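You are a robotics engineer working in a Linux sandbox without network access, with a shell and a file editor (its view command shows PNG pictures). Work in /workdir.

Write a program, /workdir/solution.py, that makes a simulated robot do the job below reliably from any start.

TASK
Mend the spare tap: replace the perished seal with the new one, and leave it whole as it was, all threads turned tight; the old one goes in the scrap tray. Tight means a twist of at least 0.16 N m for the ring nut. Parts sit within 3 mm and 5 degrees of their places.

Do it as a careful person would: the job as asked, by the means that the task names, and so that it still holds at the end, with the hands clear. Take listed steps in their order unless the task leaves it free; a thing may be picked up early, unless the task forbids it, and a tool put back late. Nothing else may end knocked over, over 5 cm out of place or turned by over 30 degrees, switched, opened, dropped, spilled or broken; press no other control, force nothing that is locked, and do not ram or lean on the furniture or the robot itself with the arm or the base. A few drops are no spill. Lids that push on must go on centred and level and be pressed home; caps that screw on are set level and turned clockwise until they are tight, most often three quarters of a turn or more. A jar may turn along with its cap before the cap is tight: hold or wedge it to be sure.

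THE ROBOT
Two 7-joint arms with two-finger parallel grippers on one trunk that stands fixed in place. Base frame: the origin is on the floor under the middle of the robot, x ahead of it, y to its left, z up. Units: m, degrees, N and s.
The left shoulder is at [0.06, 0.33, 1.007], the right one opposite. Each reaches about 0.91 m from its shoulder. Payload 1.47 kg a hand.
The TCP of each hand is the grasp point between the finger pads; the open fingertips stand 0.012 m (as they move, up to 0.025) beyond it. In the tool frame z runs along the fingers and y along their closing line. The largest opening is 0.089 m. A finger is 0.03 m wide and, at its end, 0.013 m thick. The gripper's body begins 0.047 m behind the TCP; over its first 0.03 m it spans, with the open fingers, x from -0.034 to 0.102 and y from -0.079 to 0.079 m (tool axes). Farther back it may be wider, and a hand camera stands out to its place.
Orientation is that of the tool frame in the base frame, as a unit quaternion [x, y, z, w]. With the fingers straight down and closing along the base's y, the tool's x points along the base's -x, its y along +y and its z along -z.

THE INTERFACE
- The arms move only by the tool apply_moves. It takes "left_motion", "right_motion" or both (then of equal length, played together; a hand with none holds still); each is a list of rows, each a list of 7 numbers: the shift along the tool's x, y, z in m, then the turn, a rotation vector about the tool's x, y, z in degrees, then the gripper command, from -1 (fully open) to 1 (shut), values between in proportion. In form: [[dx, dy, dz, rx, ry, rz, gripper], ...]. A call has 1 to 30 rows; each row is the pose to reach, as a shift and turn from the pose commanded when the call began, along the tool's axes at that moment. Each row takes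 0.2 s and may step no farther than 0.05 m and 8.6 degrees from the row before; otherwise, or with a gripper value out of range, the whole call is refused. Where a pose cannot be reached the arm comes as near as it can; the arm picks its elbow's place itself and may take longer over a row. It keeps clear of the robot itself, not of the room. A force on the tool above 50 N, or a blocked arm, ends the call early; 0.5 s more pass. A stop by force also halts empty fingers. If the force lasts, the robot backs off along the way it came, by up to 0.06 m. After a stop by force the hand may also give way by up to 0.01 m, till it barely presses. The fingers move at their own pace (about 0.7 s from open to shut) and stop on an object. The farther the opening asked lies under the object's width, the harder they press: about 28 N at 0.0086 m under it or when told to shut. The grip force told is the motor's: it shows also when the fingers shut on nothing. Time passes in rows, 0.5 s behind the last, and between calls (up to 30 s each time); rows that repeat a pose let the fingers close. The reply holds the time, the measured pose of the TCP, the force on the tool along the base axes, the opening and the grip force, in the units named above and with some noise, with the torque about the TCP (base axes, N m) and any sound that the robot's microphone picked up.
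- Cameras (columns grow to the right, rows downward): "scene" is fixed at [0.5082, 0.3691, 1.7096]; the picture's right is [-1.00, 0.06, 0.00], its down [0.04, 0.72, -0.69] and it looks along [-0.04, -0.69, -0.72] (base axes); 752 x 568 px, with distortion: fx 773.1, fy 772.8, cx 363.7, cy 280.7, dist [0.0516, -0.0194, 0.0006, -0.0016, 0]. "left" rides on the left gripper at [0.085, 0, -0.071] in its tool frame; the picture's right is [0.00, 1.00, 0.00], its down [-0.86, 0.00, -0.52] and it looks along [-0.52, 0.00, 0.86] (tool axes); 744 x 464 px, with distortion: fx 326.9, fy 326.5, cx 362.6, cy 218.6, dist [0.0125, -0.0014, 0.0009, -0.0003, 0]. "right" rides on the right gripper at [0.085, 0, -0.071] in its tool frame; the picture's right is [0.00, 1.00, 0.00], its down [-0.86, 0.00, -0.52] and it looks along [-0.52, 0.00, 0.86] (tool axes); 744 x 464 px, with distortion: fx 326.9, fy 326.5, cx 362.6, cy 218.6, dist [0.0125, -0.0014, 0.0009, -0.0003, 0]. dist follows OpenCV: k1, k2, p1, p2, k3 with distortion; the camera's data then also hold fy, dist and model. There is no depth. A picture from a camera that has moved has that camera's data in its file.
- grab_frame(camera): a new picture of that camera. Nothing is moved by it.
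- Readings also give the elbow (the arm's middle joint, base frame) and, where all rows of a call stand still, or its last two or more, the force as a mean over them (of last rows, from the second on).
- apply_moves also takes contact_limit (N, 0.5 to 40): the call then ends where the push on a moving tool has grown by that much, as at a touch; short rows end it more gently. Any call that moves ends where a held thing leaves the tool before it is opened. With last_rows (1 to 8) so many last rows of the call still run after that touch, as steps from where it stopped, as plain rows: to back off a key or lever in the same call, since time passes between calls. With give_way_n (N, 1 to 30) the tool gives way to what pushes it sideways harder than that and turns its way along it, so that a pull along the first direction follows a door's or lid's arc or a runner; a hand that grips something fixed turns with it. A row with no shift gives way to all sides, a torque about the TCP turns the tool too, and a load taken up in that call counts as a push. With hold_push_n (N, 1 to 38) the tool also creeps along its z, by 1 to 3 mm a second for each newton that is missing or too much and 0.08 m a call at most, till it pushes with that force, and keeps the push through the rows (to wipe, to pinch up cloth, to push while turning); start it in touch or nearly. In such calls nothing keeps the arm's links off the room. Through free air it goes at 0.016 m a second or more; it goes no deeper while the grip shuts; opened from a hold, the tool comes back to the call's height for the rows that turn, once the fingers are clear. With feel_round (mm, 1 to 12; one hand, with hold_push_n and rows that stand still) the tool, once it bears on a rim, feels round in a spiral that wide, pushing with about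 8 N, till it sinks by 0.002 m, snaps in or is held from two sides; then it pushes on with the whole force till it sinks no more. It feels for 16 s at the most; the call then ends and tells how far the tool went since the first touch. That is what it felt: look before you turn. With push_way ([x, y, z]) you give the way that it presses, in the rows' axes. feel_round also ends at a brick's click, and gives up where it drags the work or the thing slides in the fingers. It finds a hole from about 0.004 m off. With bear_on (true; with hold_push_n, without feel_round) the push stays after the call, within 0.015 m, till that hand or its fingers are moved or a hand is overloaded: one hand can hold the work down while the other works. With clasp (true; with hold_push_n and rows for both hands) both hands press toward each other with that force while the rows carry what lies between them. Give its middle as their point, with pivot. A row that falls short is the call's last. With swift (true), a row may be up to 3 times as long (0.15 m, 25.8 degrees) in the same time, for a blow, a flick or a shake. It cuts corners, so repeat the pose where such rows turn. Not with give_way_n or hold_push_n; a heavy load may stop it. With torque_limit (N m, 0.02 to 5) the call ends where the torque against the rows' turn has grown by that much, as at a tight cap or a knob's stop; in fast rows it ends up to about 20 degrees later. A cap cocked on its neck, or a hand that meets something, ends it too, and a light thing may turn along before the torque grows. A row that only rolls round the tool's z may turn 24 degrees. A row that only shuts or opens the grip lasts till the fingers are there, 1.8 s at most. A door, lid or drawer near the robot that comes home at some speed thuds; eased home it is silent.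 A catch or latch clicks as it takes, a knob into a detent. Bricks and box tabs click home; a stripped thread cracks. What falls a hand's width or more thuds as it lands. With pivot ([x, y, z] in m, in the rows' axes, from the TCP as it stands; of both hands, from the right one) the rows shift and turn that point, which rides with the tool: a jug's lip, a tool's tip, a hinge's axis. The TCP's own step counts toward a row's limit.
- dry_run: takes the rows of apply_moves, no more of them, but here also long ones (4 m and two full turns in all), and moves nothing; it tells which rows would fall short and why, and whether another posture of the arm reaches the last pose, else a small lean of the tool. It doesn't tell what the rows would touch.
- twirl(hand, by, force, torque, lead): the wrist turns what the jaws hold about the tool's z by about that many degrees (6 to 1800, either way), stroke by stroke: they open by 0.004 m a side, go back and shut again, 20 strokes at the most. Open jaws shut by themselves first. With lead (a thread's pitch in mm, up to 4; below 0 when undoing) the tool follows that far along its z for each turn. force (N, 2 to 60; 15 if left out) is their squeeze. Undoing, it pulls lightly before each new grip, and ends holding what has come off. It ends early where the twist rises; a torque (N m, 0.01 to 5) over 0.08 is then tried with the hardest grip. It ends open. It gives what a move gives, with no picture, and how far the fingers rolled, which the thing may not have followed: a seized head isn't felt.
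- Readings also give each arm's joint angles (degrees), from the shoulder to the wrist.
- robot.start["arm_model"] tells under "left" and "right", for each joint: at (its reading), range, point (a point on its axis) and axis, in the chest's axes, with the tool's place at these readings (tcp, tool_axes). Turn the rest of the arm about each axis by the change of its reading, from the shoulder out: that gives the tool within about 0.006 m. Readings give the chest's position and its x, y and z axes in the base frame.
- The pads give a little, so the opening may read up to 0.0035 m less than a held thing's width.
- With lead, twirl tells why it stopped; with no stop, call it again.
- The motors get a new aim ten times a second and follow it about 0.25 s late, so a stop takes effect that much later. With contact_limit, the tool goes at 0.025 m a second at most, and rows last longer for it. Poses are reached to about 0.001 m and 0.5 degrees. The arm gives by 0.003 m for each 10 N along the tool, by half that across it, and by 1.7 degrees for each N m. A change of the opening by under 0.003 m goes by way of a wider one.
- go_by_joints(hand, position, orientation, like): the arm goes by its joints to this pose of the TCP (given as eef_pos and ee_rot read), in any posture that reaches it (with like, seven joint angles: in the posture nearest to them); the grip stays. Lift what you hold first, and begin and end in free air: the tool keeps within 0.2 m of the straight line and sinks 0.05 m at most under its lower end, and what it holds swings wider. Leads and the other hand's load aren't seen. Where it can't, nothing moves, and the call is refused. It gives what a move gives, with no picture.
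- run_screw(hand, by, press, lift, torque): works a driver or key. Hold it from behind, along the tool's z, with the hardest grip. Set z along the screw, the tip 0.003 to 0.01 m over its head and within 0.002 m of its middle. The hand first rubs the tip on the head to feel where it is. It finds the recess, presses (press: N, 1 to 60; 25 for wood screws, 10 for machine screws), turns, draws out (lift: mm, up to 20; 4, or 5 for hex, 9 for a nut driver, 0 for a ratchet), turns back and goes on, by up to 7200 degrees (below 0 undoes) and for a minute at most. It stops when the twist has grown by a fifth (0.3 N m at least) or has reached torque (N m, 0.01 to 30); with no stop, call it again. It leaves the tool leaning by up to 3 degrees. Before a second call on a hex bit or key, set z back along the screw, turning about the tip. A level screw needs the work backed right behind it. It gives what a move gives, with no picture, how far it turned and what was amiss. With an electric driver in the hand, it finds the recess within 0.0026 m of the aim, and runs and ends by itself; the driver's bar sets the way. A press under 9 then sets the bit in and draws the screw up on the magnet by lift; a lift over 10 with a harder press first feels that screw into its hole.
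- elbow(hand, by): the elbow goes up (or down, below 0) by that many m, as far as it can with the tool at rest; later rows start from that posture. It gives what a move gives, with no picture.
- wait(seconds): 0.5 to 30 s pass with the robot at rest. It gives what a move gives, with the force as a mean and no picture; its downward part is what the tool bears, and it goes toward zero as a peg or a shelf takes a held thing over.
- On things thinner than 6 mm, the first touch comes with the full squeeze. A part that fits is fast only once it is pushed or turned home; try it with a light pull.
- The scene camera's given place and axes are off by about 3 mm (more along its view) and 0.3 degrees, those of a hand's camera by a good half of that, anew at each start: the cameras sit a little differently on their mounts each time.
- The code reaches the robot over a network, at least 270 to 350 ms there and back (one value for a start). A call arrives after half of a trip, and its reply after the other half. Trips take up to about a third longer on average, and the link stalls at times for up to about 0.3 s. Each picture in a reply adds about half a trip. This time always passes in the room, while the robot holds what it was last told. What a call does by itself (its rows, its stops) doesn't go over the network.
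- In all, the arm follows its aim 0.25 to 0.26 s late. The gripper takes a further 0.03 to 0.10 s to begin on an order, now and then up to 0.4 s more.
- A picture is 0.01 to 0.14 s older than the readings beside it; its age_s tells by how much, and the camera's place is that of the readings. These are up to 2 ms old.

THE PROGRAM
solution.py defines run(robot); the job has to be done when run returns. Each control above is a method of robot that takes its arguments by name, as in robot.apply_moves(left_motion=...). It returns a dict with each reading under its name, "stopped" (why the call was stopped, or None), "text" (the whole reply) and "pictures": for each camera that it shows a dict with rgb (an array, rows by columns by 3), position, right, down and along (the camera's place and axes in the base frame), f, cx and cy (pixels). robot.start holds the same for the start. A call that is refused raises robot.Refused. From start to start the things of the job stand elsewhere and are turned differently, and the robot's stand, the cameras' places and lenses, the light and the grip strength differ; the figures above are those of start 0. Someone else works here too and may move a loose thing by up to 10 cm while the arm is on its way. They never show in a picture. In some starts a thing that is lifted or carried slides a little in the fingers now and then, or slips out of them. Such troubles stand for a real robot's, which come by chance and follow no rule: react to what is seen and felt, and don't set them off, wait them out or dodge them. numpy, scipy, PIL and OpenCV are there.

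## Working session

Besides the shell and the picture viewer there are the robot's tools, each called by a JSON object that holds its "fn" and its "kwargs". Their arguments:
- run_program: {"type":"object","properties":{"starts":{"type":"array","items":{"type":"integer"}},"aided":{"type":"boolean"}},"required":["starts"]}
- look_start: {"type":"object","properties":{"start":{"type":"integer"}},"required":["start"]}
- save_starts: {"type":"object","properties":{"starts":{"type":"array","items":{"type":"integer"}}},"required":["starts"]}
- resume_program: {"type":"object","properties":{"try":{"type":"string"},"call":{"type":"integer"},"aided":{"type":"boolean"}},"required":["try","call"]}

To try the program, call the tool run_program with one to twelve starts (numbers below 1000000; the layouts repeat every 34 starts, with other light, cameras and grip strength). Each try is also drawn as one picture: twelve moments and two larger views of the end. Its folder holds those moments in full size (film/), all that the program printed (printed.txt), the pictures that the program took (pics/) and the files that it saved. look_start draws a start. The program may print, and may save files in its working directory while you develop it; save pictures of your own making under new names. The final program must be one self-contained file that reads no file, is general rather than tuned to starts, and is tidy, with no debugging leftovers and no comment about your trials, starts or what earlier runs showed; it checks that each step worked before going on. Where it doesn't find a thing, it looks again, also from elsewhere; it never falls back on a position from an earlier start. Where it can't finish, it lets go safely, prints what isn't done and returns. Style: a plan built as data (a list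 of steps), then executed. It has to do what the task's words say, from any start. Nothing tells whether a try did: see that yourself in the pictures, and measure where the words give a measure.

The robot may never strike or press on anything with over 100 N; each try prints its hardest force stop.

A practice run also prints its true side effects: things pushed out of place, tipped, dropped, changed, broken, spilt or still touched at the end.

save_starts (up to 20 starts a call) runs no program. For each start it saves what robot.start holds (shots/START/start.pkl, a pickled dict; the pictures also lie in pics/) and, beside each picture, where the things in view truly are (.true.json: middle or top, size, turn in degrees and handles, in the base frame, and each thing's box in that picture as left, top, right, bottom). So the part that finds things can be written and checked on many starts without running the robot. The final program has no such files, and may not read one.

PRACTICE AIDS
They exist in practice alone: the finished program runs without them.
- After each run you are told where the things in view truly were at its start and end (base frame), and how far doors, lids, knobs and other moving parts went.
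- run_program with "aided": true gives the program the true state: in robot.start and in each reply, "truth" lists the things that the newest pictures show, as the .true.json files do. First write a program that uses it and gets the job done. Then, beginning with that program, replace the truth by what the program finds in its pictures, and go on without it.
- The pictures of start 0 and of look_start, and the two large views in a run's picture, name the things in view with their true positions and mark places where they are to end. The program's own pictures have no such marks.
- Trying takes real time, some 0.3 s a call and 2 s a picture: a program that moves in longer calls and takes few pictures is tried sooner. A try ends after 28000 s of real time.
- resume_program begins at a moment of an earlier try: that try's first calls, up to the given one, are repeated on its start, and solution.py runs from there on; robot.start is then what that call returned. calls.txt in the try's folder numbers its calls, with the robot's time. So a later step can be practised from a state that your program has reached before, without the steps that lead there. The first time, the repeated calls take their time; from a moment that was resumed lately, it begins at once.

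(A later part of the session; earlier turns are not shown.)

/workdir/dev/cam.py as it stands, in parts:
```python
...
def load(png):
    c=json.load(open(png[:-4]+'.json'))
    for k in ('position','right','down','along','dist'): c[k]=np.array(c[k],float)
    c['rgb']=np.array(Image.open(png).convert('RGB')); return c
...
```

View /workdir/pics/a.png

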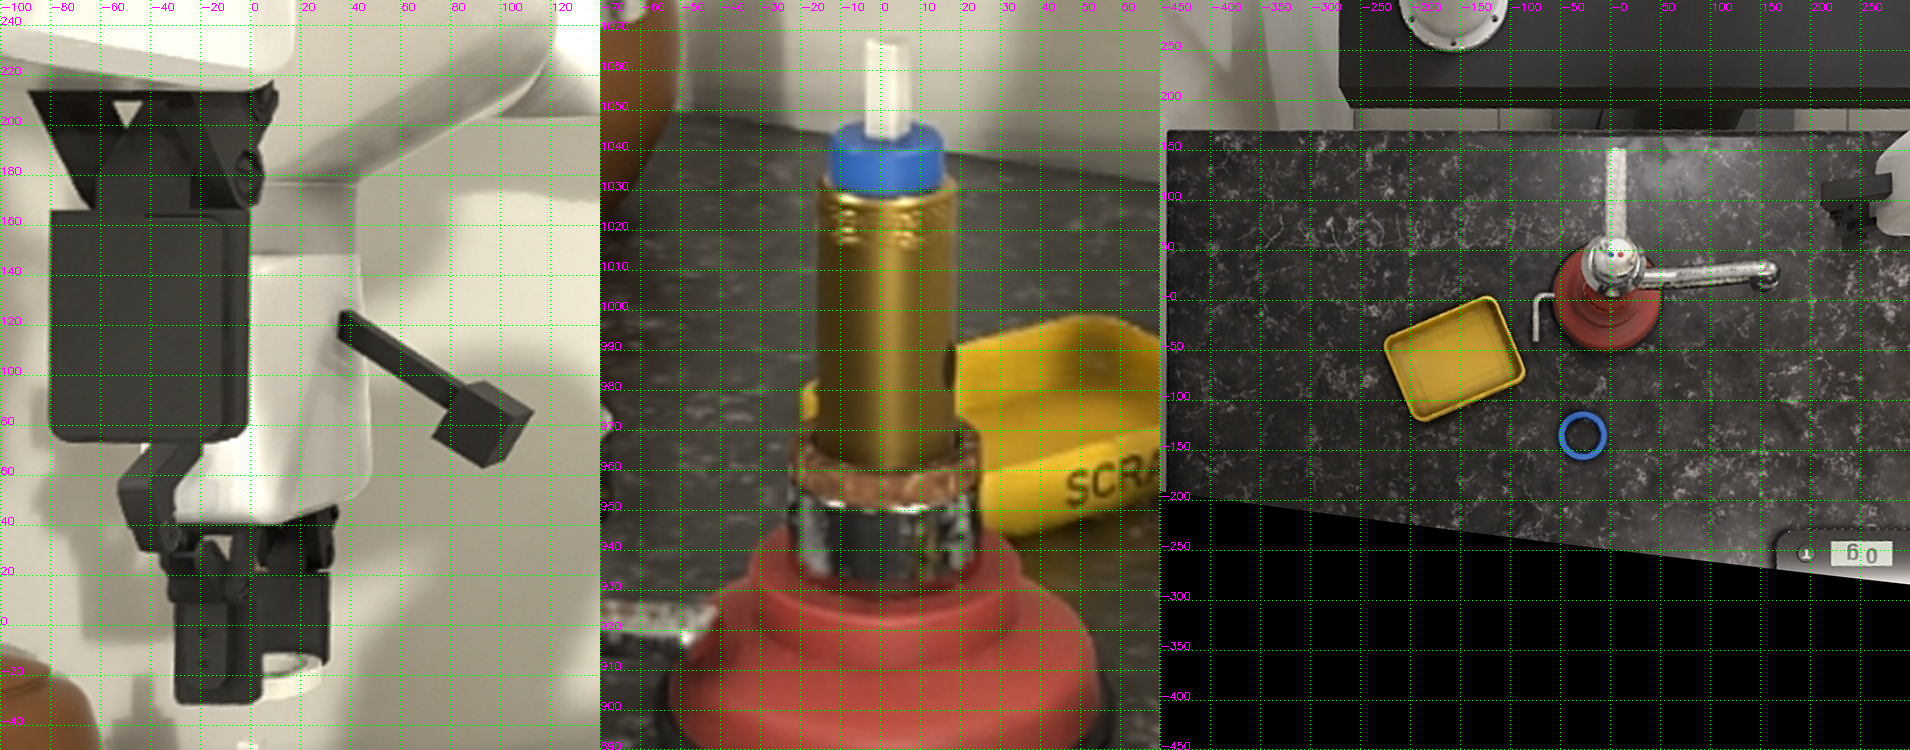

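```bash
cd /workdir; cat > dev/m1.py <<'E'
import numpy as np
from scipy.spatial.transform import Rotation as Rot
np.set_printoptions(precision=4, suppress=True, linewidth=200)
UP=np.array([0,0,1.])
FLIP=np.diag([-1.,1.,-1.])
def rz(a): return Rot.from_euler('z',a,degrees=True).as_matrix()
def heading(a): return np.array([np.cos(np.radians(a)),np.sin(np.radians(a)),0.])
def tool(yaw,tilt=0.): return rz(yaw)@Rot.from_euler('y',-tilt,degrees=True).as_matrix()@FLIP
def split(R):
    z=-R[:,2]; ax=np.cross(UP,z); n=np.linalg.norm(ax)
    swing=ax/max(n,1e-9)*np.arctan2(n,z[2]); Q=Rot.from_rotvec(-swing).as_matrix()@R@FLIP
    return swing,np.degrees(np.arctan2(Q[1,0],Q[0,0]))
def ext(w): return 0.012+np.sqrt(0.055**2-(w/2-0.009035)**2)-0.042039
class Hand:
    def __init__(s,robot,side):
        s.robot=robot; s.side=side; s.last=robot.start
        s.g=1-2*s.opening/.089 if s.last[side+'_grasp_force']<2 else 1.
        s.shoulder=np.array([.06,.33 if side=='left' else -.33,1.007])
    p=property(lambda s:np.array(s.last[s.side+'_eef_pos']))
    R=property(lambda s:Rot.from_quat(s.last[s.side+'_ee_rot']).as_matrix())
    opening=property(lambda s:s.last[s.side+'_opening'])
    force=property(lambda s:np.array(s.last.get(s.side+'_mean force',s.last[s.side+'_force'])))
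    torque=property(lambda s:np.array(s.last[s.side+'_torque']))
    def azimuth(s,p): return np.degrees(np.arctan2(p[1]-s.shoulder[1],p[0]-s.shoulder[0]))
    def rho(s,p=None,R=None):
        p=s.p if p is None else p; R=s.R if R is None else R
        return (split(R)[1]-s.azimuth(p))%360
    def show(s,tag=''):
        L=s.last;h=s.side; sw,yaw=split(s.R)
        extra=[l[:110] for l in L['text'].split('\n') if not l.startswith(('left_','right_','chest','clock','left joints','right joints'))]
        print(f"[{L['clock']:.1f}] {tag} p",s.p,f'yaw {yaw:.1f} sw',np.round(np.degrees(sw[:2]),1),'F',s.force,'T',s.torque,'op',s.opening,'gf',L[h+'_grasp_force'],'q',np.round(L[h+'_joint angles']).astype(int),*extra)
    def send(s,rows,tag='',**kw):
        s.last=s.robot.apply_moves(**{s.side+'_motion':[[float(v) for v in r] for r in rows]},**kw); s.show(tag); return s.last['stopped']
    def go(s,*way,step=.03,hold=0,tag='go',**kw):
        poses=[]; p0,R0=s.p,s.R
        for p1,R1 in way:
            p1=np.array(p1,float); R1=R0 if R1 is None else R1
            (w0,y0),(w1,y1)=split(R0),split(R1)
            dy=s.rho(p1,R1)-s.rho(p0,R0)+s.azimuth(p1)-s.azimuth(p0)
            n=int(np.ceil(max(1e-6,np.linalg.norm(p1-p0)/step,(abs(dy)+np.degrees(np.linalg.norm(w1-w0)))/8)))
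            for t in np.arange(1,n+1)/n:
                poses.append((p0+t*(p1-p0),Rot.from_rotvec(w0+t*(w1-w0)).as_matrix()@tool(y0+t*dy)))
            p0,R0=p1,R1
        poses+=[poses[-1]]*hold
        p0,R0=s.p,s.R
        while poses:
            rows=[]
            for p,R in poses[:30]:
                rv=Rot.from_matrix(R0.T@R).as_rotvec(degrees=True)
                if np.linalg.norm(rv)>165: break
                rows.append([*(R0.T@(p-p0)),*rv,s.g])
            if s.send(rows,tag,**kw): return s.last['stopped']
            p0,R0=poses[len(rows)-1]; poses=poses[len(rows):]
    def settle(s,p,R,tol=.0004):
        for _ in range(3):
            if np.linalg.norm(s.p-p)<tol and np.degrees(Rot.from_matrix(s.R.T@R).magnitude())<.3: break
            s.go((p,R),hold=1,tag='settle')
    def shift(s,d,**kw): return s.go((s.p+np.array(d),None),**kw)
    def grip(s,w):
        s.g=float(np.clip(1-2*w/.089,-1,1)); s.send([[0,0,0,0,0,0,s.g]],'grip')
    def roll(s,deg,dz=0,step=23.,hold=0,tag='roll',**kw):
        n=max(1,int(np.ceil(abs(deg)/step)))
        return s.send([[0,0,dz*min(1,i/n),0,0,deg*min(1,i/n),s.g] for i in range(1,n+1+hold)],tag,**kw)
    def pic(s,only=None,cam=None):
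        r=s.robot.grab_frame(camera=cam or s.side); out={}
        for t in r.get('truth',[]):
            out[t['name']]=t
            if only and any(o in t['name'] for o in only) and 'tilt' in t: print('    ',t['name'],t['centre'],t['yaw'],t['tilt'],t['foot_top_z'],'in hand',s.R.T@(t['centre']-s.p))
        return out
E
cat > dev/a1.py <<'E'
def run(robot):
    tr={t['name']:t for t in robot.start['truth']}
    T=np.array([*tr['perished seal']['centre'][:2],0]); 
    A=Hand(robot,'right'); B=Hand(robot,'left')
    B.go(([.2,.42,1.25],tool(-40)))
    p=np.array([.36,-.2,1.25]); az=A.azimuth(p)
    A.last=robot.go_by_joints(hand='right',position=list(p),orientation=list(Rot.from_matrix(tool(0)).as_quat()),like=[az,-20,0,80,0,100,-160]); A.show('joints')
    obst=[(np.array(tr['new seal']['centre'][:2]),.085),(np.array(tr['scrap']['top'][:2]),.125)]
    park={}
    for name,cands in [('spout',[(-.09,.11),(.09,.11),(-.09,.17)]),('handle',None),('shroud',None),('nut',None),('slip',None)]:
        if cands is None: cands=[(x,y) for x in np.arange(-.11,.15,.01) for y in np.arange(-.32,.12,.01) if np.hypot(x,y)>.12 and (name!='handle' or x>-.03)]
        best=None
        for c in cands:
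            q=T[:2]+c
            if name!='spout' and (np.linalg.norm(q-A.shoulder[:2])>.59 or (abs(c[0])<.06 and c[1]>0)): continue
            qs=[q,q+[-.07,0]] if name=='handle' else [q]
            cl=min(min(np.linalg.norm(w-o)-r for o,r in obst+[(T[:2],.11)]) for w in qs)
            sc=min(cl,.005)*100-np.hypot(*c)
            if best is None or sc>best[0]: best=sc,q
        q=best[1]; park[name]=np.array([*q,0]); obst.append((q,.11 if name=='spout' else .085))
        if name=='handle': obst.append((q+[-.07,0],.07))
        if name=='spout': obst+= [(q+[0,.06],.11),(q+[0,.12],.11)]
    print(park)
    H=1.105
    def at(P,z): return np.array([P[0],P[1],z])
    def take(P,z,R,w,name,hi=H):
        A.grip(w+.02); A.go((at(A.p,max(hi,A.p[2])),None),(at(P,hi),R)); A.pic([name])
        A.go((at(P,z+.002),R),step=.015); A.settle(at(P,z),R); A.grip(0); A.pic([name])
    def lift(z,name):
        A.go((at(A.p,z),None),step=.008,contact_limit=30); A.pic([name])
    def lay(P,z,R,w,name):
        A.go((at(P,A.p[2]),R),(at(P,z+.01),R)); A.pic([name])
        A.shift([0,0,-.02],step=.002,contact_limit=2.5); A.grip(w+.016); A.shift([0,0,.06]); A.pic([name])
    R0=tool(0); RS=tool(90); S=np.array([0,.055,0])
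    Z={'handle':1.057+ext(.038),'shroud':1.025+ext(.056),'nut':1.0215+ext(.046),'slip':1.0115+ext(.048),'spout':1.012}
    take(T,Z['handle'],R0,.038,'handle',1.115); lift(H+.003,'handle'); lay(park['handle'],Z['handle']-.153,R0,.038,'handle')
    take(T,Z['shroud'],R0,.056,'shroud'); lift(H,'shroud'); lay(park['shroud'],Z['shroud']-.12,R0,.056,'shroud')
    Rn=tool(A.azimuth(T)+15); z=Z['nut']
    take(T,z,Rn,.046,'nut')
    for i in range(6): A.roll(-2,hold=1,tag='loosen')
    for k in range(9):
        d=345-A.rho(); A.roll(-d,-d/360*.0015,hold=2); z+=d/360*.0015
        if k>=5:
            A.roll(0,-.003,hold=3,tag='pull'); A.pic(['nut'])
            if A.force[2]>-2: break
            A.roll(0,.003)
        A.grip(.058); A.roll(A.rho()-15); A.settle(at(T,z),Rn); A.grip(0)
    lift(H,'nut'); lay(park['nut'],.9025+ext(.046),R0,.046,'nut')
    take(T,Z['slip'],R0,.048,'slip'); lift(H,'slip'); lay(park['slip'],Z['slip']-.11,R0,.048,'slip')
    take(T+S,Z['spout'],RS,.021,'spout'); lift(1.119,'spout'); lay(park['spout']+S,Z['spout']-.067,RS,.021,'spout')
    # old seal
    Rt=tool(-35,48); tip=at(T,.9615)-Rt[:,2]*ext(.048)
    A.grip(.07); A.go((at(A.p,H),None),(at(T,H),R0)); A.pic(['perished'])
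    A.go((tip-Rt[:,2]*.07+[0,0,.05],Rt),(tip-Rt[:,2]*.05,Rt)); A.pic(['perished'])
    A.go((tip,Rt),step=.005,contact_limit=5); A.settle(tip,Rt); A.grip(0); A.pic(['perished']); A.pic(cam='scene')
    lift(A.p[2]+.115,'perished')
    Q=np.array(A.pic()['scrap']['top']); Rq=tool(-35,10)
    A.go((at(Q,A.p[2]),Rq),(at(Q,.965),Rq)); A.pic(['perished'])
    A.shift([0,0,-.04],step=.002,contact_limit=2.5); A.pic(['perished']); A.grip(.062); A.shift([0,0,.08]); A.pic(['perished'])
    def fetch(name,z,R,w,off=0,full=None):
        A.go((at(A.p,H),None)); P=park.get(name)
        if P is None: P=np.array(tr['new seal']['centre'])
        A.go((at(P+off,H),R)); t=[v for k,v in A.pic([name]).items() if name in k][0]
        P=np.array(t['centre'])+{'handle':np.array([.034,0,0]),'spout':np.array([0,-.0635,0])}.get(name,0)
        take(P+off,z,R,w,name,1.0); A.go((at(A.p,1.119 if name=='spout' else H),None)); A.pic([name])
        A.go((at(T+off,A.p[2]),R)); A.settle(at(T+off,A.p[2]),R); A.pic([name])
    def down(z,name,lim=3):
        A.go((at(A.p,z),None),step=.004,contact_limit=lim); A.pic([name])
    def leave(w,name):
        A.grip(w+.016); A.go((at(A.p,H+.005),None)); A.pic([name])
    fetch('new seal',.9015+ext(.048),R0,.048); down(1.025,'new seal'); leave(.048,'new seal'); A.pic(cam='scene')
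    fetch('spout',Z['spout']-.067,RS,.021,S); down(1.005,'spout',5); leave(.021,'spout')
    fetch('slip',Z['slip']-.11,R0,.048); down(1.03,'slip'); leave(.048,'slip')
    Rc=tool(A.azimuth(T)+345)
    fetch('nut',.9025+ext(.046),Rc,.046); down(1.045,'nut'); z=A.p[2]
    for k in range(9):
        d=A.rho()-15
        st=A.roll(d,d/360*.0015,hold=2,step=23 if k<5 else 12,torque_limit=.12); A.pic(['nut']); z-=d/360*.0015
        if st: break
        A.grip(.058); A.roll(A.rho()-345); A.settle(at(T,z),Rc); A.grip(0)
    for i in range(12):
        A.roll(1,hold=2,tag='tight')
        if abs(A.torque[2])>.3: break
    leave(.046,'nut')
    fetch('shroud',Z['shroud']-.12,R0,.056); down(1.04,'shroud',3); down(1.04,'shroud',8); leave(.056,'shroud')
    fetch('handle',Z['handle']-.153,R0,.038); down(1.075,'handle',3); down(1.075,'handle',12); leave(.038,'handle')
    A.go(([.36,-.2,1.25],R0))
E
cat dev/m1.py dev/a1.py > solution.py
```

```text
(no output)
```

{"fn": "run_program", "kwargs": {"starts": [34], "aided": true}}

```text
start 34: the program ran to its end; ended at 596 s after 342 calls; force stops 11, the hardest at 74 N; side effects: none; picture: runs/011_start34/film.png
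truly, at the start (base frame, m): new seal middle [0.378, -0.393, 0.904], turned 166.0 degrees; swivel spout middle [0.49, -0.096, 1.0], turned -90.0 degrees; slip ring middle [0.49, -0.159, 1.014], turned -90.0 degrees; tap shroud middle [0.49, -0.16, 1.036], turned -90.0 degrees; tap handle middle [0.456, -0.16, 1.07], turned -90.0 degrees; perished seal middle [0.49, -0.16, 0.964], turned -90.0 degrees; scrap top [0.521, -0.323, 0.904], turned -118.0 degrees
truly, at the end (base frame, m): new seal middle [0.489, -0.159, 0.972], turned 158.0 degrees; swivel spout middle [0.491, -0.096, 1.008], turned -91.0 degrees; slip ring middle [0.572, -0.071, 0.904], turned -89.0 degrees; ring nut middle [0.596, -0.164, 0.907], turned 57.0 degrees; tap shroud middle [0.49, -0.16, 1.036], turned -90.0 degrees; tap handle middle [0.456, -0.16, 1.07], turned -90.0 degrees; perished seal middle [0.49, -0.159, 0.964], turned -91.0 degrees; scrap top [0.521, -0.323, 0.904], turned -118.0 degrees; scrap tray middle [0.521, -0.323, 0.911], turned -118.0 degrees
truly, parts that move: kettle switch turns from 0 (shut) to 14 (open) degrees: 0 at the start, 0 to 0 on the way, 0 at the end; kettle lid turns from 0 (shut) to 82 (open) degrees: -0 at the start, -0 to -0 on the way, -0 at the end; kitchen scale tare button slides from 0 (shut) to 2 (open) mm: -0 at the start, -0 to -0 on the way, -0 at the end; middle cupboard drawer slides from 0 (shut) to 473 (open) mm: 0 at the start, 0 to 0 on the way, 0 at the end; left pan cupboard door turns from 0 (shut) to 108 (open) degrees: 0 at the start, 0 to 0 on the way, 0 at the end; right pan cupboard door turns from 0 (shut) to 108 (open) degrees: 0 at the start, 0 to 0 on the way, 0 at the end
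dest at 74 N
[578.8] go p [ 0.4985 -0.1921  1.1036] yaw -40.1 sw [ 0. -0.] F [-0.7  0.  -1.5] T [-0.01 -0.02  0.  ] op 0.0376 gf 27.9 q [   4   -3   13   98    1   85 -123] stops so far: 11, the hardest at 74 N
[580.6] go p [ 0.4918 -0.1605  1.1032] yaw 0.1 sw [-0.1 -0.2] F [-0.2 -0.4 -1. ] T [ 0.   -0.04  0.03] op 0.0376 gf 27.4 q [   7   -3   14   98    0   85 -159] stops so far: 11, the hardest at 74 N
[581.9] settle p [ 0.4905 -0.1602  1.1039] yaw -0.0 sw [-0.2  0.3] F [ 0.1  0.7 -0.3] T [ 0.   -0.03  0.01] op 0.0376 gf 27.8 q [   7   -2   14   97    0   86 -159] stops so far: 11, the hardest at 74 N
[583.3] settle p [ 0.4901 -0.1605  1.103 ] yaw -0.1 sw [-0.  -0.2] F [ 0.2  0.  -0.4] T [ 0.   -0.04  0.  ] op 0.0376 gf 28.2 q [   7   -3   14   98    1   85 -159] stops so far: 11, the hardest at 74 N
[584.5] settle p [ 0.4896 -0.1594  1.103 ] yaw 0.0 sw [-0.1 -0.2] F [ 0.9 -0.4 -1.2] T [ 0.   -0.06  0.  ] op 0.0376 gf 27.6 q [   7   -3   14   98    1   85 -159] stops so far: 11, the hardest at 74 N
     tap handle [0.456, -0.159, 1.091] -90.0 0 [1.075, 1.108] in hand [0.0336 0.0004 0.0119]
[587.5] go p [ 0.4894 -0.1602  1.0813] yaw -0.1 sw [-0.  -0.2] F [ 0.6 -0.6 -2.6] T [ 0.05 -0.02  0.04] op 0.0376 gf 27.8 q [   7   -4   14  102    1   81 -159] heard: snap stops so far: 11, the hardest at 74 N stopped in row 8 (right hand): the force on the tool changed by as much as was asked; the commanded pose now l
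     tap handle [0.456, -0.16, 1.07] -90.0 0 [1.053, 1.087] in hand [0.0334 0.0001 0.0112]
[589.4] go p [ 0.4893 -0.1602  1.0813] yaw -0.1 sw [-0.  -0.3] F [-1.9 -2.3  6.6] T [-0.01  0.13 -0.01] op 0.0376 gf 27.6 q [   7   -4   14  102    1   81 -159] stops so far: 11, the hardest at 74 N
     tap handle [0.456, -0.16, 1.07] -90.0 0 [1.053, 1.087] in hand [0.0334 0.0001 0.0111]
[591.6] grip p [ 0.4894 -0.1601  1.0814] yaw -0.1 sw [-0.  -0.3] F [-0.35 -0.27  0.04] T [ 0.    0.01 -0.02] op 0.0542 gf 0.0 q [   7   -4   14  102    1   81 -159] stops so far: 11, the hardest at 74 N
[592.7] go p [ 0.4893 -0.1601  1.1039] yaw -0.1 sw [-0.1  0. ] F [-0.8  0.1  1. ] T [-0.03 -0.01 -0.02] op 0.0542 gf 0.2 q [   7   -3   14   98    1   85 -159] stops so far: 11, the hardest at 74 N
     tap handle [0.456, -0.16, 1.07] -90.0 0 [1.053, 1.086] in hand [0.0333 0.0001 0.0339]
[595.6] go p [ 0.3616 -0.2     1.2494] yaw 0.0 sw [0.3 0.2] F [ 1.1 -0.8 -0.2] T [ 0.05  0.03 -0.01] op 0.0542 gf 0.1 q [   8  -18   10   87    4  111 -161] stops so far: 11, the hardest at 74 N
```

```bash
cd /workdir; sed -i "s/'left joints','right joints'))/'left joints','right joints','stops so far'))/" dev/m1.py; sed -e 's/stops so far[^N]*N//' -e 's/stopped in row \([0-9]*\) (right hand): /ST\1 /' -e 's/the force on the tool changed.*/touch/' -e 's/  */ /g' -e 's/ gf [0-9.]*//' runs/011_start34/printed.txt > /tmp/l.txt; sed -n 3p /tmp/l.txt; grep -n -E 'loosen|roll|pull' /tmp/l.txt | head -30 | cut -c1-170; grep -n -E 'ST[0-9]|heard' /tmp/l.txt | grep -v touch | cut -c1-250 | head -8
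```

```text
[16.7] joints p [ 0.3598 -0.1996 1.2496] yaw 0.0 sw [-0.2 -0. ] F [ 0.2 -0.8 -0.4] T [0. 0. 0.] op 0.0883 q [ 26 -18 -2 87 -1 111 -156]
54:[111.4] loosen p [ 0.4902 -0.1598 1.0444] yaw 38.2 sw [-0.4 -0. ] F [0. 0. 0.9] T [-0.01 0.02 -0.29] op 0.0453 q [ -9 -4 30 108 2 76 162]
55:[112.7] loosen p [ 0.4902 -0.1598 1.0444] yaw 40.3 sw [-0.3 -0.1] F [-0.9 2.3 0.6] T [ 0. 0.01 -0.27] op 0.0453 q [ -9 -4 30 108 2 76 160]
56:[113.9] loosen p [ 0.4902 -0.1598 1.0445] yaw 42.3 sw [-0.3 -0.1] F [0. 2.1 0.3] T [ 0.04 -0.01 -0.29] op 0.0453 q [ -9 -4 30 108 2 76 158]
57:[115.2] loosen p [ 0.4902 -0.1598 1.0445] yaw 44.4 sw [-0.3 -0.1] F [-0.8 3.1 0. ] T [-0.03 -0.03 -0.29] op 0.0453 q [ -9 -4 30 108 2 75 156]
58:[116.4] loosen p [ 0.4901 -0.1598 1.0445] yaw 46.3 sw [-0.3 -0.1] F [-0.2 3. -0.6] T [ 0.02 0.02 -0.26] op 0.0453 q [ -9 -4 29 108 2 75 154]
59:[117.7] loosen p [ 0.4901 -0.1598 1.0445] yaw 48.4 sw [-0.3 -0.2] F [0. 3.8 0.1] T [-0.03 -0.01 -0.21] op 0.0453 q [ -9 -4 29 108 2 75 152]
60:[121.8] roll p [ 0.49 -0.1601 1.046 ] yaw 7.2 sw [ 0. -0.2] F [-0.5 2.22 -0.19] T [0.18 0.09 0.04] op 0.0446 q [ 4 -4 17 108 1 75 -166]
62:[126.9] roll p [ 0.4897 -0.1608 1.0474] yaw 36.5 sw [-0.5 -0. ] F [-0.5 1. -0.1] T [-0.02 -0.02 0. ] op 0.0582 q [ -3 -4 24 107 1 76 164]
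67:[137.0] roll p [ 0.4904 -0.16 1.047 ] yaw 6.8 sw [ 0. -0.] F [ 0.04 -1.02 -0.41] T [ 0.02 -0.01 0.01] op 0.0458 q [ 8 -3 13 107 1 76 -166]
69:[142.5] roll p [ 0.4897 -0.16 1.0468] yaw 36.3 sw [-0.1 0.2] F [-0.8 0.5 -0.1] T [ 0.01 -0.01 0.02] op 0.0577 q [ 1 -3 20 107 1 76 164]
74:[152.6] roll p [ 0.4898 -0.16 1.0483] yaw 6.9 sw [-0. 0.2] F [-0.24 1.34 0.16] T [-0.01 -0.03 0.04] op 0.0453 q [ 11 -3 10 107 1 76 -166]
76:[157.8] roll p [ 0.4895 -0.1599 1.0486] yaw 36.4 sw [-0.1 -0. ] F [ 0.1 -0.1 0.9] T [ 0.01 -0.05 0. ] op 0.0575 q [ 3 -4 18 107 1 76 164]
81:[167.7] roll p [ 0.4897 -0.1601 1.0497] yaw 7.0 sw [ 0. -0.] F [3.39 0.68 0.05] T [ 0.02 0.01 -0.03] op 0.0448 q [ 13 -4 8 107 0 76 -166]
83:[172.8] roll p [ 0.4894 -0.1604 1.0498] yaw 36.3 sw [-0.1 0.2] F [-0.4 -0.2 -0.3] T [ 0.04 -0.03 0.01] op 0.0582 q [ 5 -4 16 107 1 76 164]
88:[183.0] roll p [ 0.4904 -0.16 1.0518] yaw 6.7 sw [-0.1 -0. ] F [-0.24 0.43 0.36] T [0.2 0.04 0.04] op 0.0455 q [ 14 -3 8 107 0 77 -165]
90:[188.2] roll p [ 0.4904 -0.1605 1.0502] yaw 35.9 sw [-0.3 0.1] F [ 0.4 -0.1 0.1] T [-0.01 0.03 -0.01] op 0.0577 q [ 6 -3 15 107 1 77 165]
95:[198.2] roll p [ 0.49 -0.1602 1.0535] yaw 6.7 sw [-0. 0.3] F [ 0.79 -2.44 0.64] T [-0.21 -0.02 -0.02] op 0.0453 q [ 14 -3 7 106 0 77 -165]
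96:[199.9] pull p [ 0.4899 -0.1602 1.0535] yaw 6.8 sw [-0. 0.2] F [ 2.36 -1.95 -4.08] T [-0.03 0.02 -0.02] op 0.0453 q [ 14 -3 7 106 0 77 -166]
98:[201.5] roll p [ 0.4899 -0.1602 1.0535] yaw 6.8 sw [-0. 0.1] F [ 1.3 -3.2 -1.1] T [-0.06 0.04 -0.03] op 0.0453 q [ 14 -3 7 106 0 77 -166]
100:[206.7] roll p [ 0.4898 -0.1589 1.0534] yaw 36.4 sw [0.3 0.1] F [-0.5 0. -0.4] T [ 0.02 0.01 -0.01] op 0.0583 q [ 6 -4 15 106 1 77 164]
105:[216.7] roll p [ 0.4897 -0.1603 1.0534] yaw 6.7 sw [ 0. -0.] F [-0.22 0.13 -0.11] T [-0.03 0.04 0. ] op 0.0449 q [ 14 -3 7 107 0 77 -165]
106:[218.4] pull p [ 0.4894 -0.1593 1.0574] yaw 6.7 sw [ 0. -0.] F [ 0.18 0.02 -0.47] T [ 0. 0.01 -0.01] op 0.0449 q [ 14 -4 7 106 0 77 -165]
267:[483.0] roll p [ 0.5125 -0.1658 1.0694] yaw -38.7 sw [ 0.7 -2.4] F [ 0.2 -0.8 -0.3] T [-0.02 0.01 0.01] op 0.0001 q [ -10 -2 29 103 1 76 -122] ST4 the torque grew by 
14:[31.3] go p [ 0.4904 -0.1596 1.1073] yaw 0.2 sw [0.5 0.1] F [ 0.8 0.4 -1. ] T [ 0.02 -0.01 0.02] op 0.0382 q [ 25 -3 -3 97 0 86 -159] heard: pop
35:[77.4] go p [ 0.4898 -0.1596 1.104 ] yaw 0.0 sw [-0.1 -0.2] F [-0.3 -0.3 -1. ] T [0. 0. 0.] op 0.0556 q [ 21 -3 1 98 0 85 -158] heard: pop
110:[225.5] go p [ 0.6117 -0.1719 0.9461] yaw -0.1 sw [0.3 1.4] F [ 1.3 -1.3 -0.9] T [0.06 0.16 0.01] op 0.0449 q [ 11 22 6 91 -2 68 -163] ST11 the force on the tool passed its limit at 50 N (the readings are from after th
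165:[320.9] go p [ 0.4806 -0.1552 0.9791] yaw -30.6 sw [-17.5 -32.9] F [-0.4 2.1 0.2] T [-0.56 0.33 -0.61] op 0.0485 q [ 26 -14 8 138 -44 46 -86] ST3 the force on the tool passed its limit at 58 N (the readings are from after the
232:[435.9] settle p [ 0.5732 -0.0667 0.9483] yaw 1.1 sw [1.7 2.5] F [-1.9 -1.3 4.3] T [0.09 0.26 0.09] op 0.0682 q [ -1 26 34 90 -12 70 -147] ST2 the force on the tool passed its limit at 66 N (the readings are from after the
234:[438.6] settle p [ 0.5736 -0.0661 0.9486] yaw 0.8 sw [2.2 2.8] F [-0.9 -0.2 2.9] T [0.07 0.2 0.1 ] op 0.0682 q [ -1 26 34 90 -12 70 -146] ST2 the force on the tool passed its limit at 74 N (the readings are from after the
252:[462.4] go p [ 0.598 -0.1643 0.9707] yaw 6.5 sw [0.1 3. ] F [ 0.7 -1.1 -0.4] T [-0.02 0. 0. ] op 0.0662 q [ -8 23 30 89 -11 74 -162] ST4 the force on the tool passed its limit at 50 N (the readings are from after the
253:[463.7] settle p [ 0.6035 -0.1653 0.9636] yaw 6.4 sw [0.7 2.2] F [ 0.9 -0.5 -0.1] T [ 0. 0.09 -0.02] op 0.0662 q [ -8 23 30 90 -11 72 -163] ST3 the force on the tool passed its limit at 50 N (the readings are from after the
```

View /workdir/runs/011_start34/film.png

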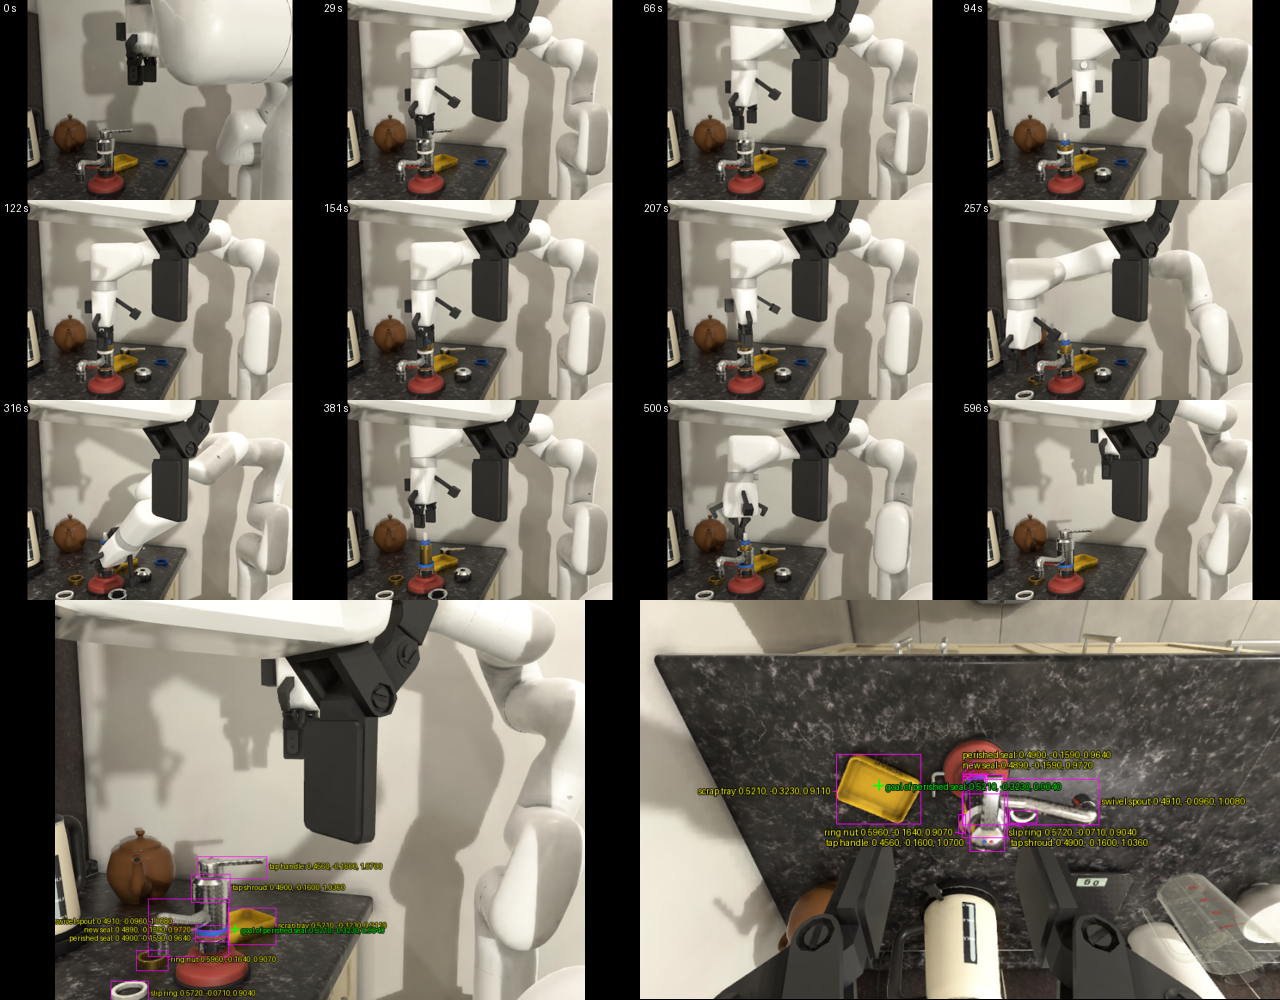

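```bash
cd /workdir; sed -n '152,168p;190,204p;216,228p' /tmp/l.txt | cut -c1-190; grep -n -E '^[0-9]+ (29[0-9]|30[0-9]|31[0-9]|32[0-9])\.' runs/011_start34/calls.txt | cut -d: -f2 | tr '\n' ';'; ls runs/011_start34/pics/*scene.png
```

```text
[298.1] go p [ 0.4535 -0.0915 1.1062] yaw -111.3 sw [0. 0.2] F [0. 0.7 0.2] T [-0.04 -0.01 0.03] op 0.0694 q [ 30 -3 2 98 0 86 -38] 
[301.7] go p [ 0.4902 -0.1606 1.1036] yaw -0.2 sw [0.1 0.1] F [ 0.4 -0.5 -0.6] T [0.03 0.01 0.01] op 0.0694 q [ 26 -3 -5 98 0 85 -158] 
 perished seal [0.49, -0.161, 0.964] -91.0 0 [0.96, 0.968] in hand [-0.0001 -0.0007 0.1396]
[305.9] go p [ 0.4446 -0.1282 1.011 ] yaw -35.0 sw [-27.5 -39.3] F [ 0. 0.1 -0.4] T [ 0. -0.02 0.01] op 0.0694 q [ 30 -14 18 135 -50 62 -72] 
 perished seal [0.49, -0.161, 0.964] -91.0 0 [0.96, 0.968] in hand [-0.0025 -0.0008 0.0731]
[309.5] go p [ 0.4772 -0.1506 0.9777] yaw -35.0 sw [-27.5 -39.2] F [-0.2 0.2 0.4] T [0.03 0.01 0. ] op 0.0694 q [ 26 -10 15 136 -57 56 -69] 
[310.8] settle p [ 0.4751 -0.1498 0.9766] yaw -34.9 sw [-27.4 -39.4] F [-0.8 0.3 -0.9] T [0. 0.01 0.02] op 0.0694 q [ 26 -10 15 137 -57 56 -69] 
[312.0] settle p [ 0.4756 -0.1508 0.9768] yaw -34.8 sw [-27.8 -39.7] F [-0.1 -0.8 0.3] T [-0.04 0. -0.02] op 0.0694 q [ 26 -10 15 137 -57 56 -69] 
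[313.4] settle p [ 0.4761 -0.1505 0.9773] yaw -34.8 sw [-27.4 -38.9] F [-0.4 0. 0.6] T [0. 0.01 0. ] op 0.0694 q [ 26 -10 15 136 -56 56 -70] 
[315.4] grip p [ 0.476 -0.1505 0.9773] yaw -34.7 sw [-27.4 -39. ] F [0.17 0.15 0.43] T [ 0.11 -0.14 0.34] op 0.0483 q [ 26 -10 15 136 -56 56 -70] 
 perished seal [0.49, -0.16, 0.964] -90.0 0 [0.96, 0.968] in hand [-0.0016 0.0003 0.0215]
[318.5] go p [ 0.4762 -0.1505 0.9776] yaw -34.7 sw [-27.4 -38.4] F [-0.9 -1.5 -2.1] T [ 0.59 -0.4 0.68] op 0.0483 q [ 26 -10 14 136 -55 56 -71] ST4 touch
 perished seal [0.49, -0.16, 0.964] -90.0 0 [0.96, 0.968] in hand [-0.0014 0.0003 0.0215]
[320.9] go p [ 0.4806 -0.1552 0.9791] yaw -30.6 sw [-17.5 -32.9] F [-0.4 2.1 0.2] T [-0.56 0.33 -0.61] op 0.0485 q [ 26 -14 8 138 -44 46 -86] ST3 the force on the tool passed its limit at 58
 perished seal [0.49, -0.16, 0.964] -90.0 0 [0.96, 0.968] in hand [0.0008 0.0001 0.0184]
[322.8] go p [ 0.4807 -0.1552 0.9791] yaw -30.8 sw [-17.6 -32.6] F [3.1 4.2 0. ] T [ 0.35 -0.12 0.48] op 0.0485 q [ 26 -14 8 137 -44 46 -86] ST2 touch
 perished seal [0.49, -0.16, 0.964] -90.0 0 [0.96, 0.968] in hand [0.0008 0.0002 0.0184]
[367.8] settle p [ 0.4892 -0.1604 1.1065] yaw 0.1 sw [0.3 0.3] F [-0.2 -0.1 1.1] T [-0.02 -0.01 0.02] op 0.0476 q [ 18 -3 4 97 0 86 -159] 
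[369.1] settle p [ 0.4899 -0.1599 1.1062] yaw 0.1 sw [-0.1 -0.3] F [-0.2 0. -0.6] T [-0.05 0.01 -0.01] op 0.0476 q [ 18 -3 4 97 0 85 -159] 
[370.4] settle p [ 0.4901 -0.1599 1.1061] yaw 0.1 sw [-0.2 0.2] F [-0.5 0. -0.3] T [-0.04 0. -0.01] op 0.0476 q [ 18 -2 4 97 0 86 -159] 
 new seal [0.49, -0.16, 1.088] 166.0 1 [1.083, 1.092] in hand [ 0. -0. 0.0181]
[376.0] go p [ 0.4898 -0.1597 1.0244] yaw 0.1 sw [-0.3 0.2] F [ 0.2 0.3 -0.1] T [-0.01 -0.03 0.01] op 0.0476 q [ 18 -3 4 111 0 73 -158] 
 new seal [0.49, -0.16, 1.006] 166.0 1 [1.001, 1.01] in hand [-0.0003 -0.0002 0.0184]
[378.0] grip p [ 0.4899 -0.1597 1.0249] yaw 0.1 sw [-0.2 0.2] F [0.24 0.02 0.06] T [-0.02 -0.02 -0.01] op 0.0637 q [ 18 -3 4 110 0 73 -158] 
[379.5] go p [ 0.4902 -0.1624 1.1103] yaw 0.1 sw [-0.2 0.2] F [ 0.4 0.1 -0.6] T [ 0.02 0.01 -0.03] op 0.0637 q [ 17 -2 4 96 0 87 -159] 
 new seal [0.49, -0.16, 0.972] 159.0 0 [0.968, 0.976] in hand [-0.0004 0.003 0.1383]
[381.8] go p [ 0.4898 -0.161 1.1058] yaw 0.1 sw [-0.2 0.2] F [-0.6 0.3 0.5] T [-0.02 -0.03 0. ] op 0.0637 q [ 18 -2 4 97 0 86 -159] 
[386.7] go p [ 0.4372 -0.0614 1.1043] yaw -158.9 sw [0.2 0.2] F [-0.2 -0.3 -0.2] T [-0.02 -0.01 0. ] op 0.0637 q [20 -3 15 97 1 85 14] 
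[390.4] go p [0.4011 0.0061 1.1039] yaw 89.9 sw [-0. -0.2] F [-0.5 0.7 -0.6] T [0.04 0. 0. ] op 0.0637 q [ 24 0 21 94 0 85 135] 
 swivel spout [0.4, 0.017, 0.928] -90.0 7 [0.884, 0.971] in hand [-0.0109 0.0016 0.1759]
[392.2] grip p [0.4012 0.0058 1.1041] yaw 90.0 sw [ 0. -0.2] F [ 0.15 0.13 -0.03] T [ 0.01 -0.01 0.02] op 0.0403 q [ 24 0 21 94 0 85 135] 
[394.1] go p [0.4 0.0092 1.0019] yaw 90.0 sw [0.3 0.2] F [ 0.7 -0.4 0.9] T [-0.02 -0.03 0.03] op 0.0403 q [ 24 1 21 110 0 69 135] 
[409.5] settle p [ 0.4902 -0.1051 1.1172] yaw 90.0 sw [0.2 0.3] F [-0.2 0.5 -1.8] T [ 0.03 -0.05 -0.01] op 0.0208 q [ 15 3 13 89 0 88 118] 
[410.7] settle p [ 0.4891 -0.1052 1.1177] yaw 90.0 sw [ 0. -0.3] F [ 0.8 -0.4 -2.2] T [ 0.07 0. -0.01] op 0.0208 q [ 15 2 13 90 -1 88 118] 
 swivel spout [0.489, -0.097, 1.101] -90.0 7 [1.058, 1.144] in hand [-0.0082 0.0002 0.0167]
[415.0] go p [ 0.4895 -0.105 1.0744] yaw 90.2 sw [ 0. -0.6] F [ 0.1 -2.4 -2.1] T [-0.02 0. -0.02] op 0.0208 q [ 15 1 13 98 0 80 118] ST14 touch
 swivel spout [0.49, -0.098, 1.056] -90.0 3 [1.019, 1.094] in hand [-0.007 -0.0003 0.0184]
[416.9] grip p [ 0.4895 -0.1039 1.0746] yaw 90.2 sw [-0.1 -0.6] F [-0.07 -0.59 -0.75] T [ 0.02 -0.06 0.02] op 0.0369 q [ 15 1 13 98 -1 80 118] 
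[418.2] go p [ 0.4894 -0.1046 1.1094] yaw 90.2 sw [-0.1 -0.6] F [-1.1 0.3 -0.6] T [0.02 0.04 0.01] op 0.0369 q [ 15 2 13 92 -1 86 118] 
 swivel spout [0.49, -0.096, 1.007] -90.0 2 [0.972, 1.043] in hand [-0.0087 0.0004 0.1024]
[419.8] go p [ 0.4893 -0.1049 1.1056] yaw 90.2 sw [-0.2 -0.5] F [-0.1 0. -0.6] T [ 0.01 -0.03 0. ] op 0.0369 q [ 15 2 13 93 -1 86 118] 
[424.7] go p [ 0.5373 -0.0841 1.1054] yaw -111.0 sw [ 0. -0.] F [ 0.4 -0.2 -0.3] T [-0.01 0. -0.02] op 0.0369 q [ 10 14 21 78 -5 89 -38] 
[428.4] go p [ 0.5711 -0.0698 1.1048] yaw -0.2 sw [0.1 0.1] F [0.1 0.2 0.4] T [-0.01 0.01 -0.02] op 0.0369 q [ 4 25 34 65 -14 94 -145] 
 slip ring [0.572, -0.071, 0.904] -89.0 0 [0.9, 0.908] in hand [-0.0013 -0.0016 0.2008]
[430.4] grip p [ 0.571 -0.0698 1.1049] yaw -0.1 sw [0.2 0.1] F [ 0.21 0.1 -0.24] T [-0.03 0. -0.01] op 0.0682 q [ 4 25 34 65 -14 94 -145] 
148 290.6 s apply_moves;149 290.9 s grab_frame;150 292.4 s apply_moves;151 298.1 s apply_moves;152 301.7 s apply_moves;153 302.1 s grab_frame;154 305.9 s apply_moves;155 306.3 s grab_frame;156 309.5 s apply_moves;157 310.8 s apply_moves;158 312.0 s apply_moves;159 313.4 s apply_moves;160 315.4 s apply_moves;161 315.8 s grab_frame;162 316.4 s grab_frame;163 318.5 s apply_moves;164 318.8 s grab_frame;165 319.4 s grab_frame;166 320.9 s apply_moves;167 321.3 s grab_frame;168 322.8 s apply_moves;169 323.2 s grab_frame;170 325.1 s apply_moves;171 326.6 s apply_moves;172 326.9 s grab_frame;173 328.4 s apply_moves;runs/011_start34/pics/000_scene.png
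runs/011_start34/pics/195_scene.png
runs/011_start34/pics/236_scene.png
```

```bash
cd /workdir; cat > dev/t1.py <<'E'
import pickle,json,time,sys
import numpy as np, cv2
from PIL import Image
np.set_printoptions(precision=4,suppress=True,linewidth=200)
class View:
    def __init__(s,c):
        s.origin=np.array(c['position'],float); s.axes=np.array([c['right'],c['down'],c['along']],float)
        s.f=np.array([c['f'],c['fy']]); s.c=np.array([c['cx'],c['cy']]); s.dist=c['dist']
        rgb=c['rgb'].astype(np.float32)
        lum=rgb.mean(2); m=(lum>25)&(lum<235)
        gain=np.median(rgb[m]/lum[m][:,None],0)
        s.rgb=rgb/gain.astype(np.float32); s.gain=gain
    def project(s,P):
        q=(P-s.origin)@s.axes.T; z=np.maximum(q[...,2],1e-3); x,y=q[...,0]/z,q[...,1]/z
        k1,k2,p1,p2,k3=s.dist; r=np.minimum(x*x+y*y,3); g=1+k1*r+k2*r*r
        return np.stack([x*g+2*p1*x*y+p2*(r+2*x*x),y*g+2*p2*x*y+p1*(r+2*y*y)],-1)*s.f+s.c
    def warp(s,img,P):
        uv=s.project(P).astype(np.float32); return cv2.remap(img,uv[...,0],uv[...,1],cv2.INTER_LINEAR)
def grid(c,half,res,z):
    a=np.arange(-half,half+res/2,res); X,Y=np.meshgrid(c[0]+a,c[1]+a,indexing='ij'); return np.stack([X,Y,X*0+z],-1)
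def red(v):
    r,g,b=cv2.split(cv2.GaussianBlur(v.rgb,(0,0),1)); return ((r>1.6*g)&(r>40)&(g-b<.22*(r-b))).astype(np.float32)
def fine(v):
    g=np.log(v.rgb.mean(2)+15); return g
def ncc(a,b,s):
    G=lambda x:cv2.GaussianBlur(x,(0,0),s)
    return G(a*b)/np.sqrt((G(a*a)+1e-4)*(G(b*b)+1e-4))
for s in range(36):
    d=pickle.load(open(f'shots/{s}/start.pkl','rb')); V={k:View(c) for k,c in d['pictures'].items()}
    t={x['name']:x for x in json.load(open(f'shots/{s}/pics/000_left.true.json'))['things']}
    t0=time.time()
    best=[]
    R=[red(v) for v in V.values()]
    disk=cv2.getStructuringElement(cv2.MORPH_ELLIPSE,(21,21)).astype(np.float32); disk/=disk.sum()
    for z in np.arange(.7,1.1,.01):
        P=grid((.55,0),.6,.005,z)
        W=[cv2.filter2D(v.warp(r,P),-1,disk) for v,r in zip(V.values(),R)]
        sc=sum(np.sqrt(np.maximum(w,0)) for w in W); i=np.unravel_index(sc.argmax(),sc.shape); best.append((sc[i],P[i],[round(float(w[i]),2) for w in W]))
    sc,p,w=max(best,key=lambda b:b[0])
    zs=np.arange(p[2]-.06,p[2]+.03,.002); out=[]
    for z in zs:
        P=grid(p,.2,.002,z); I=[v.warp(fine(v),P) for v in V.values()]; I=[cv2.GaussianBlur(i,(0,0),1)-cv2.GaussianBlur(i,(0,0),4) for i in I]
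        out.append(sum(np.mean(np.maximum(ncc(I[a],I[b],6),0)**2) for a,b in((0,1),(1,2),(0,2))))
    out=np.array(out)
    print(s,p-[*t['perished seal']['centre'][:2],.9],round(float(sc),2),w,'h',round(zs[out.argmax()],3),round(out.max(),2),round(np.median(out),2),V['right'].gain.round(2),round(time.time()-t0,1))
E
python3 dev/t1.py
```

```text
0 [0. 0. 0.] 2.62 [0.58, 0.88, 0.85] h 0.9 0.39 0.1 [1.06 1.01 0.92] 4.6
1 [ 0.    -0.005 -0.01 ] 2.62 [0.64, 0.81, 0.85] h 0.896 0.66 0.14 [0.98 1.02 1.  ] 4.7
2 [0. 0. 0.] 2.77 [0.98, 0.79, 0.79] h 0.898 0.6 0.13 [0.99 1.01 1.01] 4.7
3 [ 0.    0.   -0.01] 2.72 [0.8, 0.83, 0.84] h 0.9 0.64 0.11 [1.03 1.01 0.97] 4.0
4 [0. 0. 0.] 2.77 [1.0, 0.77, 0.8] h 0.896 0.71 0.09 [1.12 1.   0.88] 3.7
5 [-0.005  0.     0.   ] 2.66 [0.7, 0.82, 0.85] h 0.894 0.47 0.17 [1.02 1.01 0.98] 4.5
6 [ 0.005  0.    -0.01 ] 2.74 [0.76, 0.88, 0.86] h 0.892 0.41 0.1 [1.09 0.98 0.93] 4.5
7 [ 0.005  0.    -0.01 ] 2.7 [0.65, 0.91, 0.88] h 0.894 0.43 0.14 [1.06 1.   0.94] 3.8
8 [ 0.    0.   -0.01] 2.64 [0.61, 0.86, 0.86] h 0.888 0.46 0.13 [1.01 1.01 0.98] 3.7
9 [0. 0. 0.] 2.74 [0.78, 0.86, 0.87] h 0.9 0.4 0.09 [1.07 1.02 0.91] 3.9
10 [0. 0. 0.] 2.83 [0.94, 0.86, 0.88] h 0.9 0.43 0.17 [1.03 1.01 0.96] 3.6
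11 [0. 0. 0.] 2.83 [1.0, 0.87, 0.81] h 0.9 0.27 0.09 [1.02 1.01 0.98] 3.5
12 [0. 0. 0.] 2.75 [0.77, 0.87, 0.89] h 0.908 0.38 0.13 [1.05 1.   0.96] 4.0
13 [-0.005  0.     0.   ] 2.72 [0.76, 0.87, 0.83] h 0.904 0.39 0.1 [1.11 1.01 0.88] 3.7
14 [-0.005  0.     0.   ] 2.68 [0.71, 0.83, 0.86] h 0.902 0.91 0.13 [1.03 1.01 0.96] 4.3
15 [0. 0. 0.] 2.71 [0.8, 0.81, 0.83] h 0.898 0.33 0.07 [1.09 1.02 0.89] 4.1
16 [0. 0. 0.] 2.83 [0.93, 0.87, 0.88] h 0.894 0.41 0.16 [1.03 1.02 0.95] 3.8
17 [-0.005  0.     0.   ] 2.69 [0.7, 0.87, 0.85] h 0.908 0.28 0.13 [1.08 1.01 0.91] 3.7
18 [-0.005  0.     0.01 ] 2.84 [1.0, 0.82, 0.87] h 0.902 0.49 0.14 [1.03 1.01 0.96] 3.5
19 [-0.005 -0.005  0.   ] 2.69 [0.8, 0.8, 0.82] h 0.91 0.46 0.16 [1.08 1.02 0.9 ] 4.7
20 [ 0.005  0.    -0.01 ] 2.64 [0.61, 0.86, 0.86] h 0.896 0.81 0.14 [1.07 1.01 0.93] 4.7
21 [0. 0. 0.] 2.65 [0.65, 0.86, 0.83] h 0.902 0.46 0.14 [1.07 1.01 0.93] 4.6
22 [ 0.    0.   -0.01] 2.73 [0.81, 0.83, 0.84] h 0.9 0.3 0.08 [1.07 1.01 0.92] 4.5
23 [-0.005  0.     0.   ] 2.62 [0.61, 0.86, 0.83] h 0.902 0.35 0.09 [1.07 1.01 0.93] 3.8
24 [0.    0.001 0.   ] 2.69 [0.67, 0.89, 0.86] h 0.902 0.41 0.08 [1.04 1.   0.97] 4.0
25 [0.    0.005 0.   ] 2.54 [0.78, 0.81, 0.57] h 0.906 0.2 0.04 [1.01 1.   0.99] 3.5
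26 [0. 0. 0.] 2.44 [0.62, 0.79, 0.59] h 0.9 0.61 0.07 [1.11 0.99 0.9 ] 3.6
27 [0. 0. 0.] 2.67 [0.65, 0.87, 0.87] h 0.896 0.53 0.14 [1.07 1.01 0.92] 3.5
28 [-0.005 -0.005  0.   ] 2.69 [0.96, 0.81, 0.66] h 0.896 0.39 0.05 [1.03 1.   0.98] 3.8
29 [-0.005  0.     0.   ] 2.67 [0.73, 0.85, 0.81] h 0.9 0.73 0.1 [0.99 1.   1.02] 4.5
30 [-0.01  0.    0.01] 2.77 [1.0, 0.86, 0.71] h 0.904 0.52 0.06 [1.03 1.   0.97] 3.7
31 [ 0.    -0.005 -0.02 ] 2.47 [0.7, 0.76, 0.58] h 0.896 0.23 0.03 [1.05 1.   0.95] 3.5
32 [0. 0. 0.] 2.64 [0.64, 0.88, 0.82] h 0.902 0.34 0.07 [1.05 1.01 0.94] 3.4
33 [-0.005 -0.005  0.   ] 2.58 [0.62, 0.85, 0.75] h 0.9 0.51 0.08 [1.08 1.   0.93] 3.3
34 [-0.005  0.     0.01 ] 2.81 [0.99, 0.82, 0.82] h 0.9 0.48 0.09 [1.04 1.02 0.94] 3.4
35 [ 0.    -0.005 -0.01 ] 2.65 [0.66, 0.83, 0.85] h 0.892 0.5 0.15 [1.04 1.03 0.94] 3.5
```

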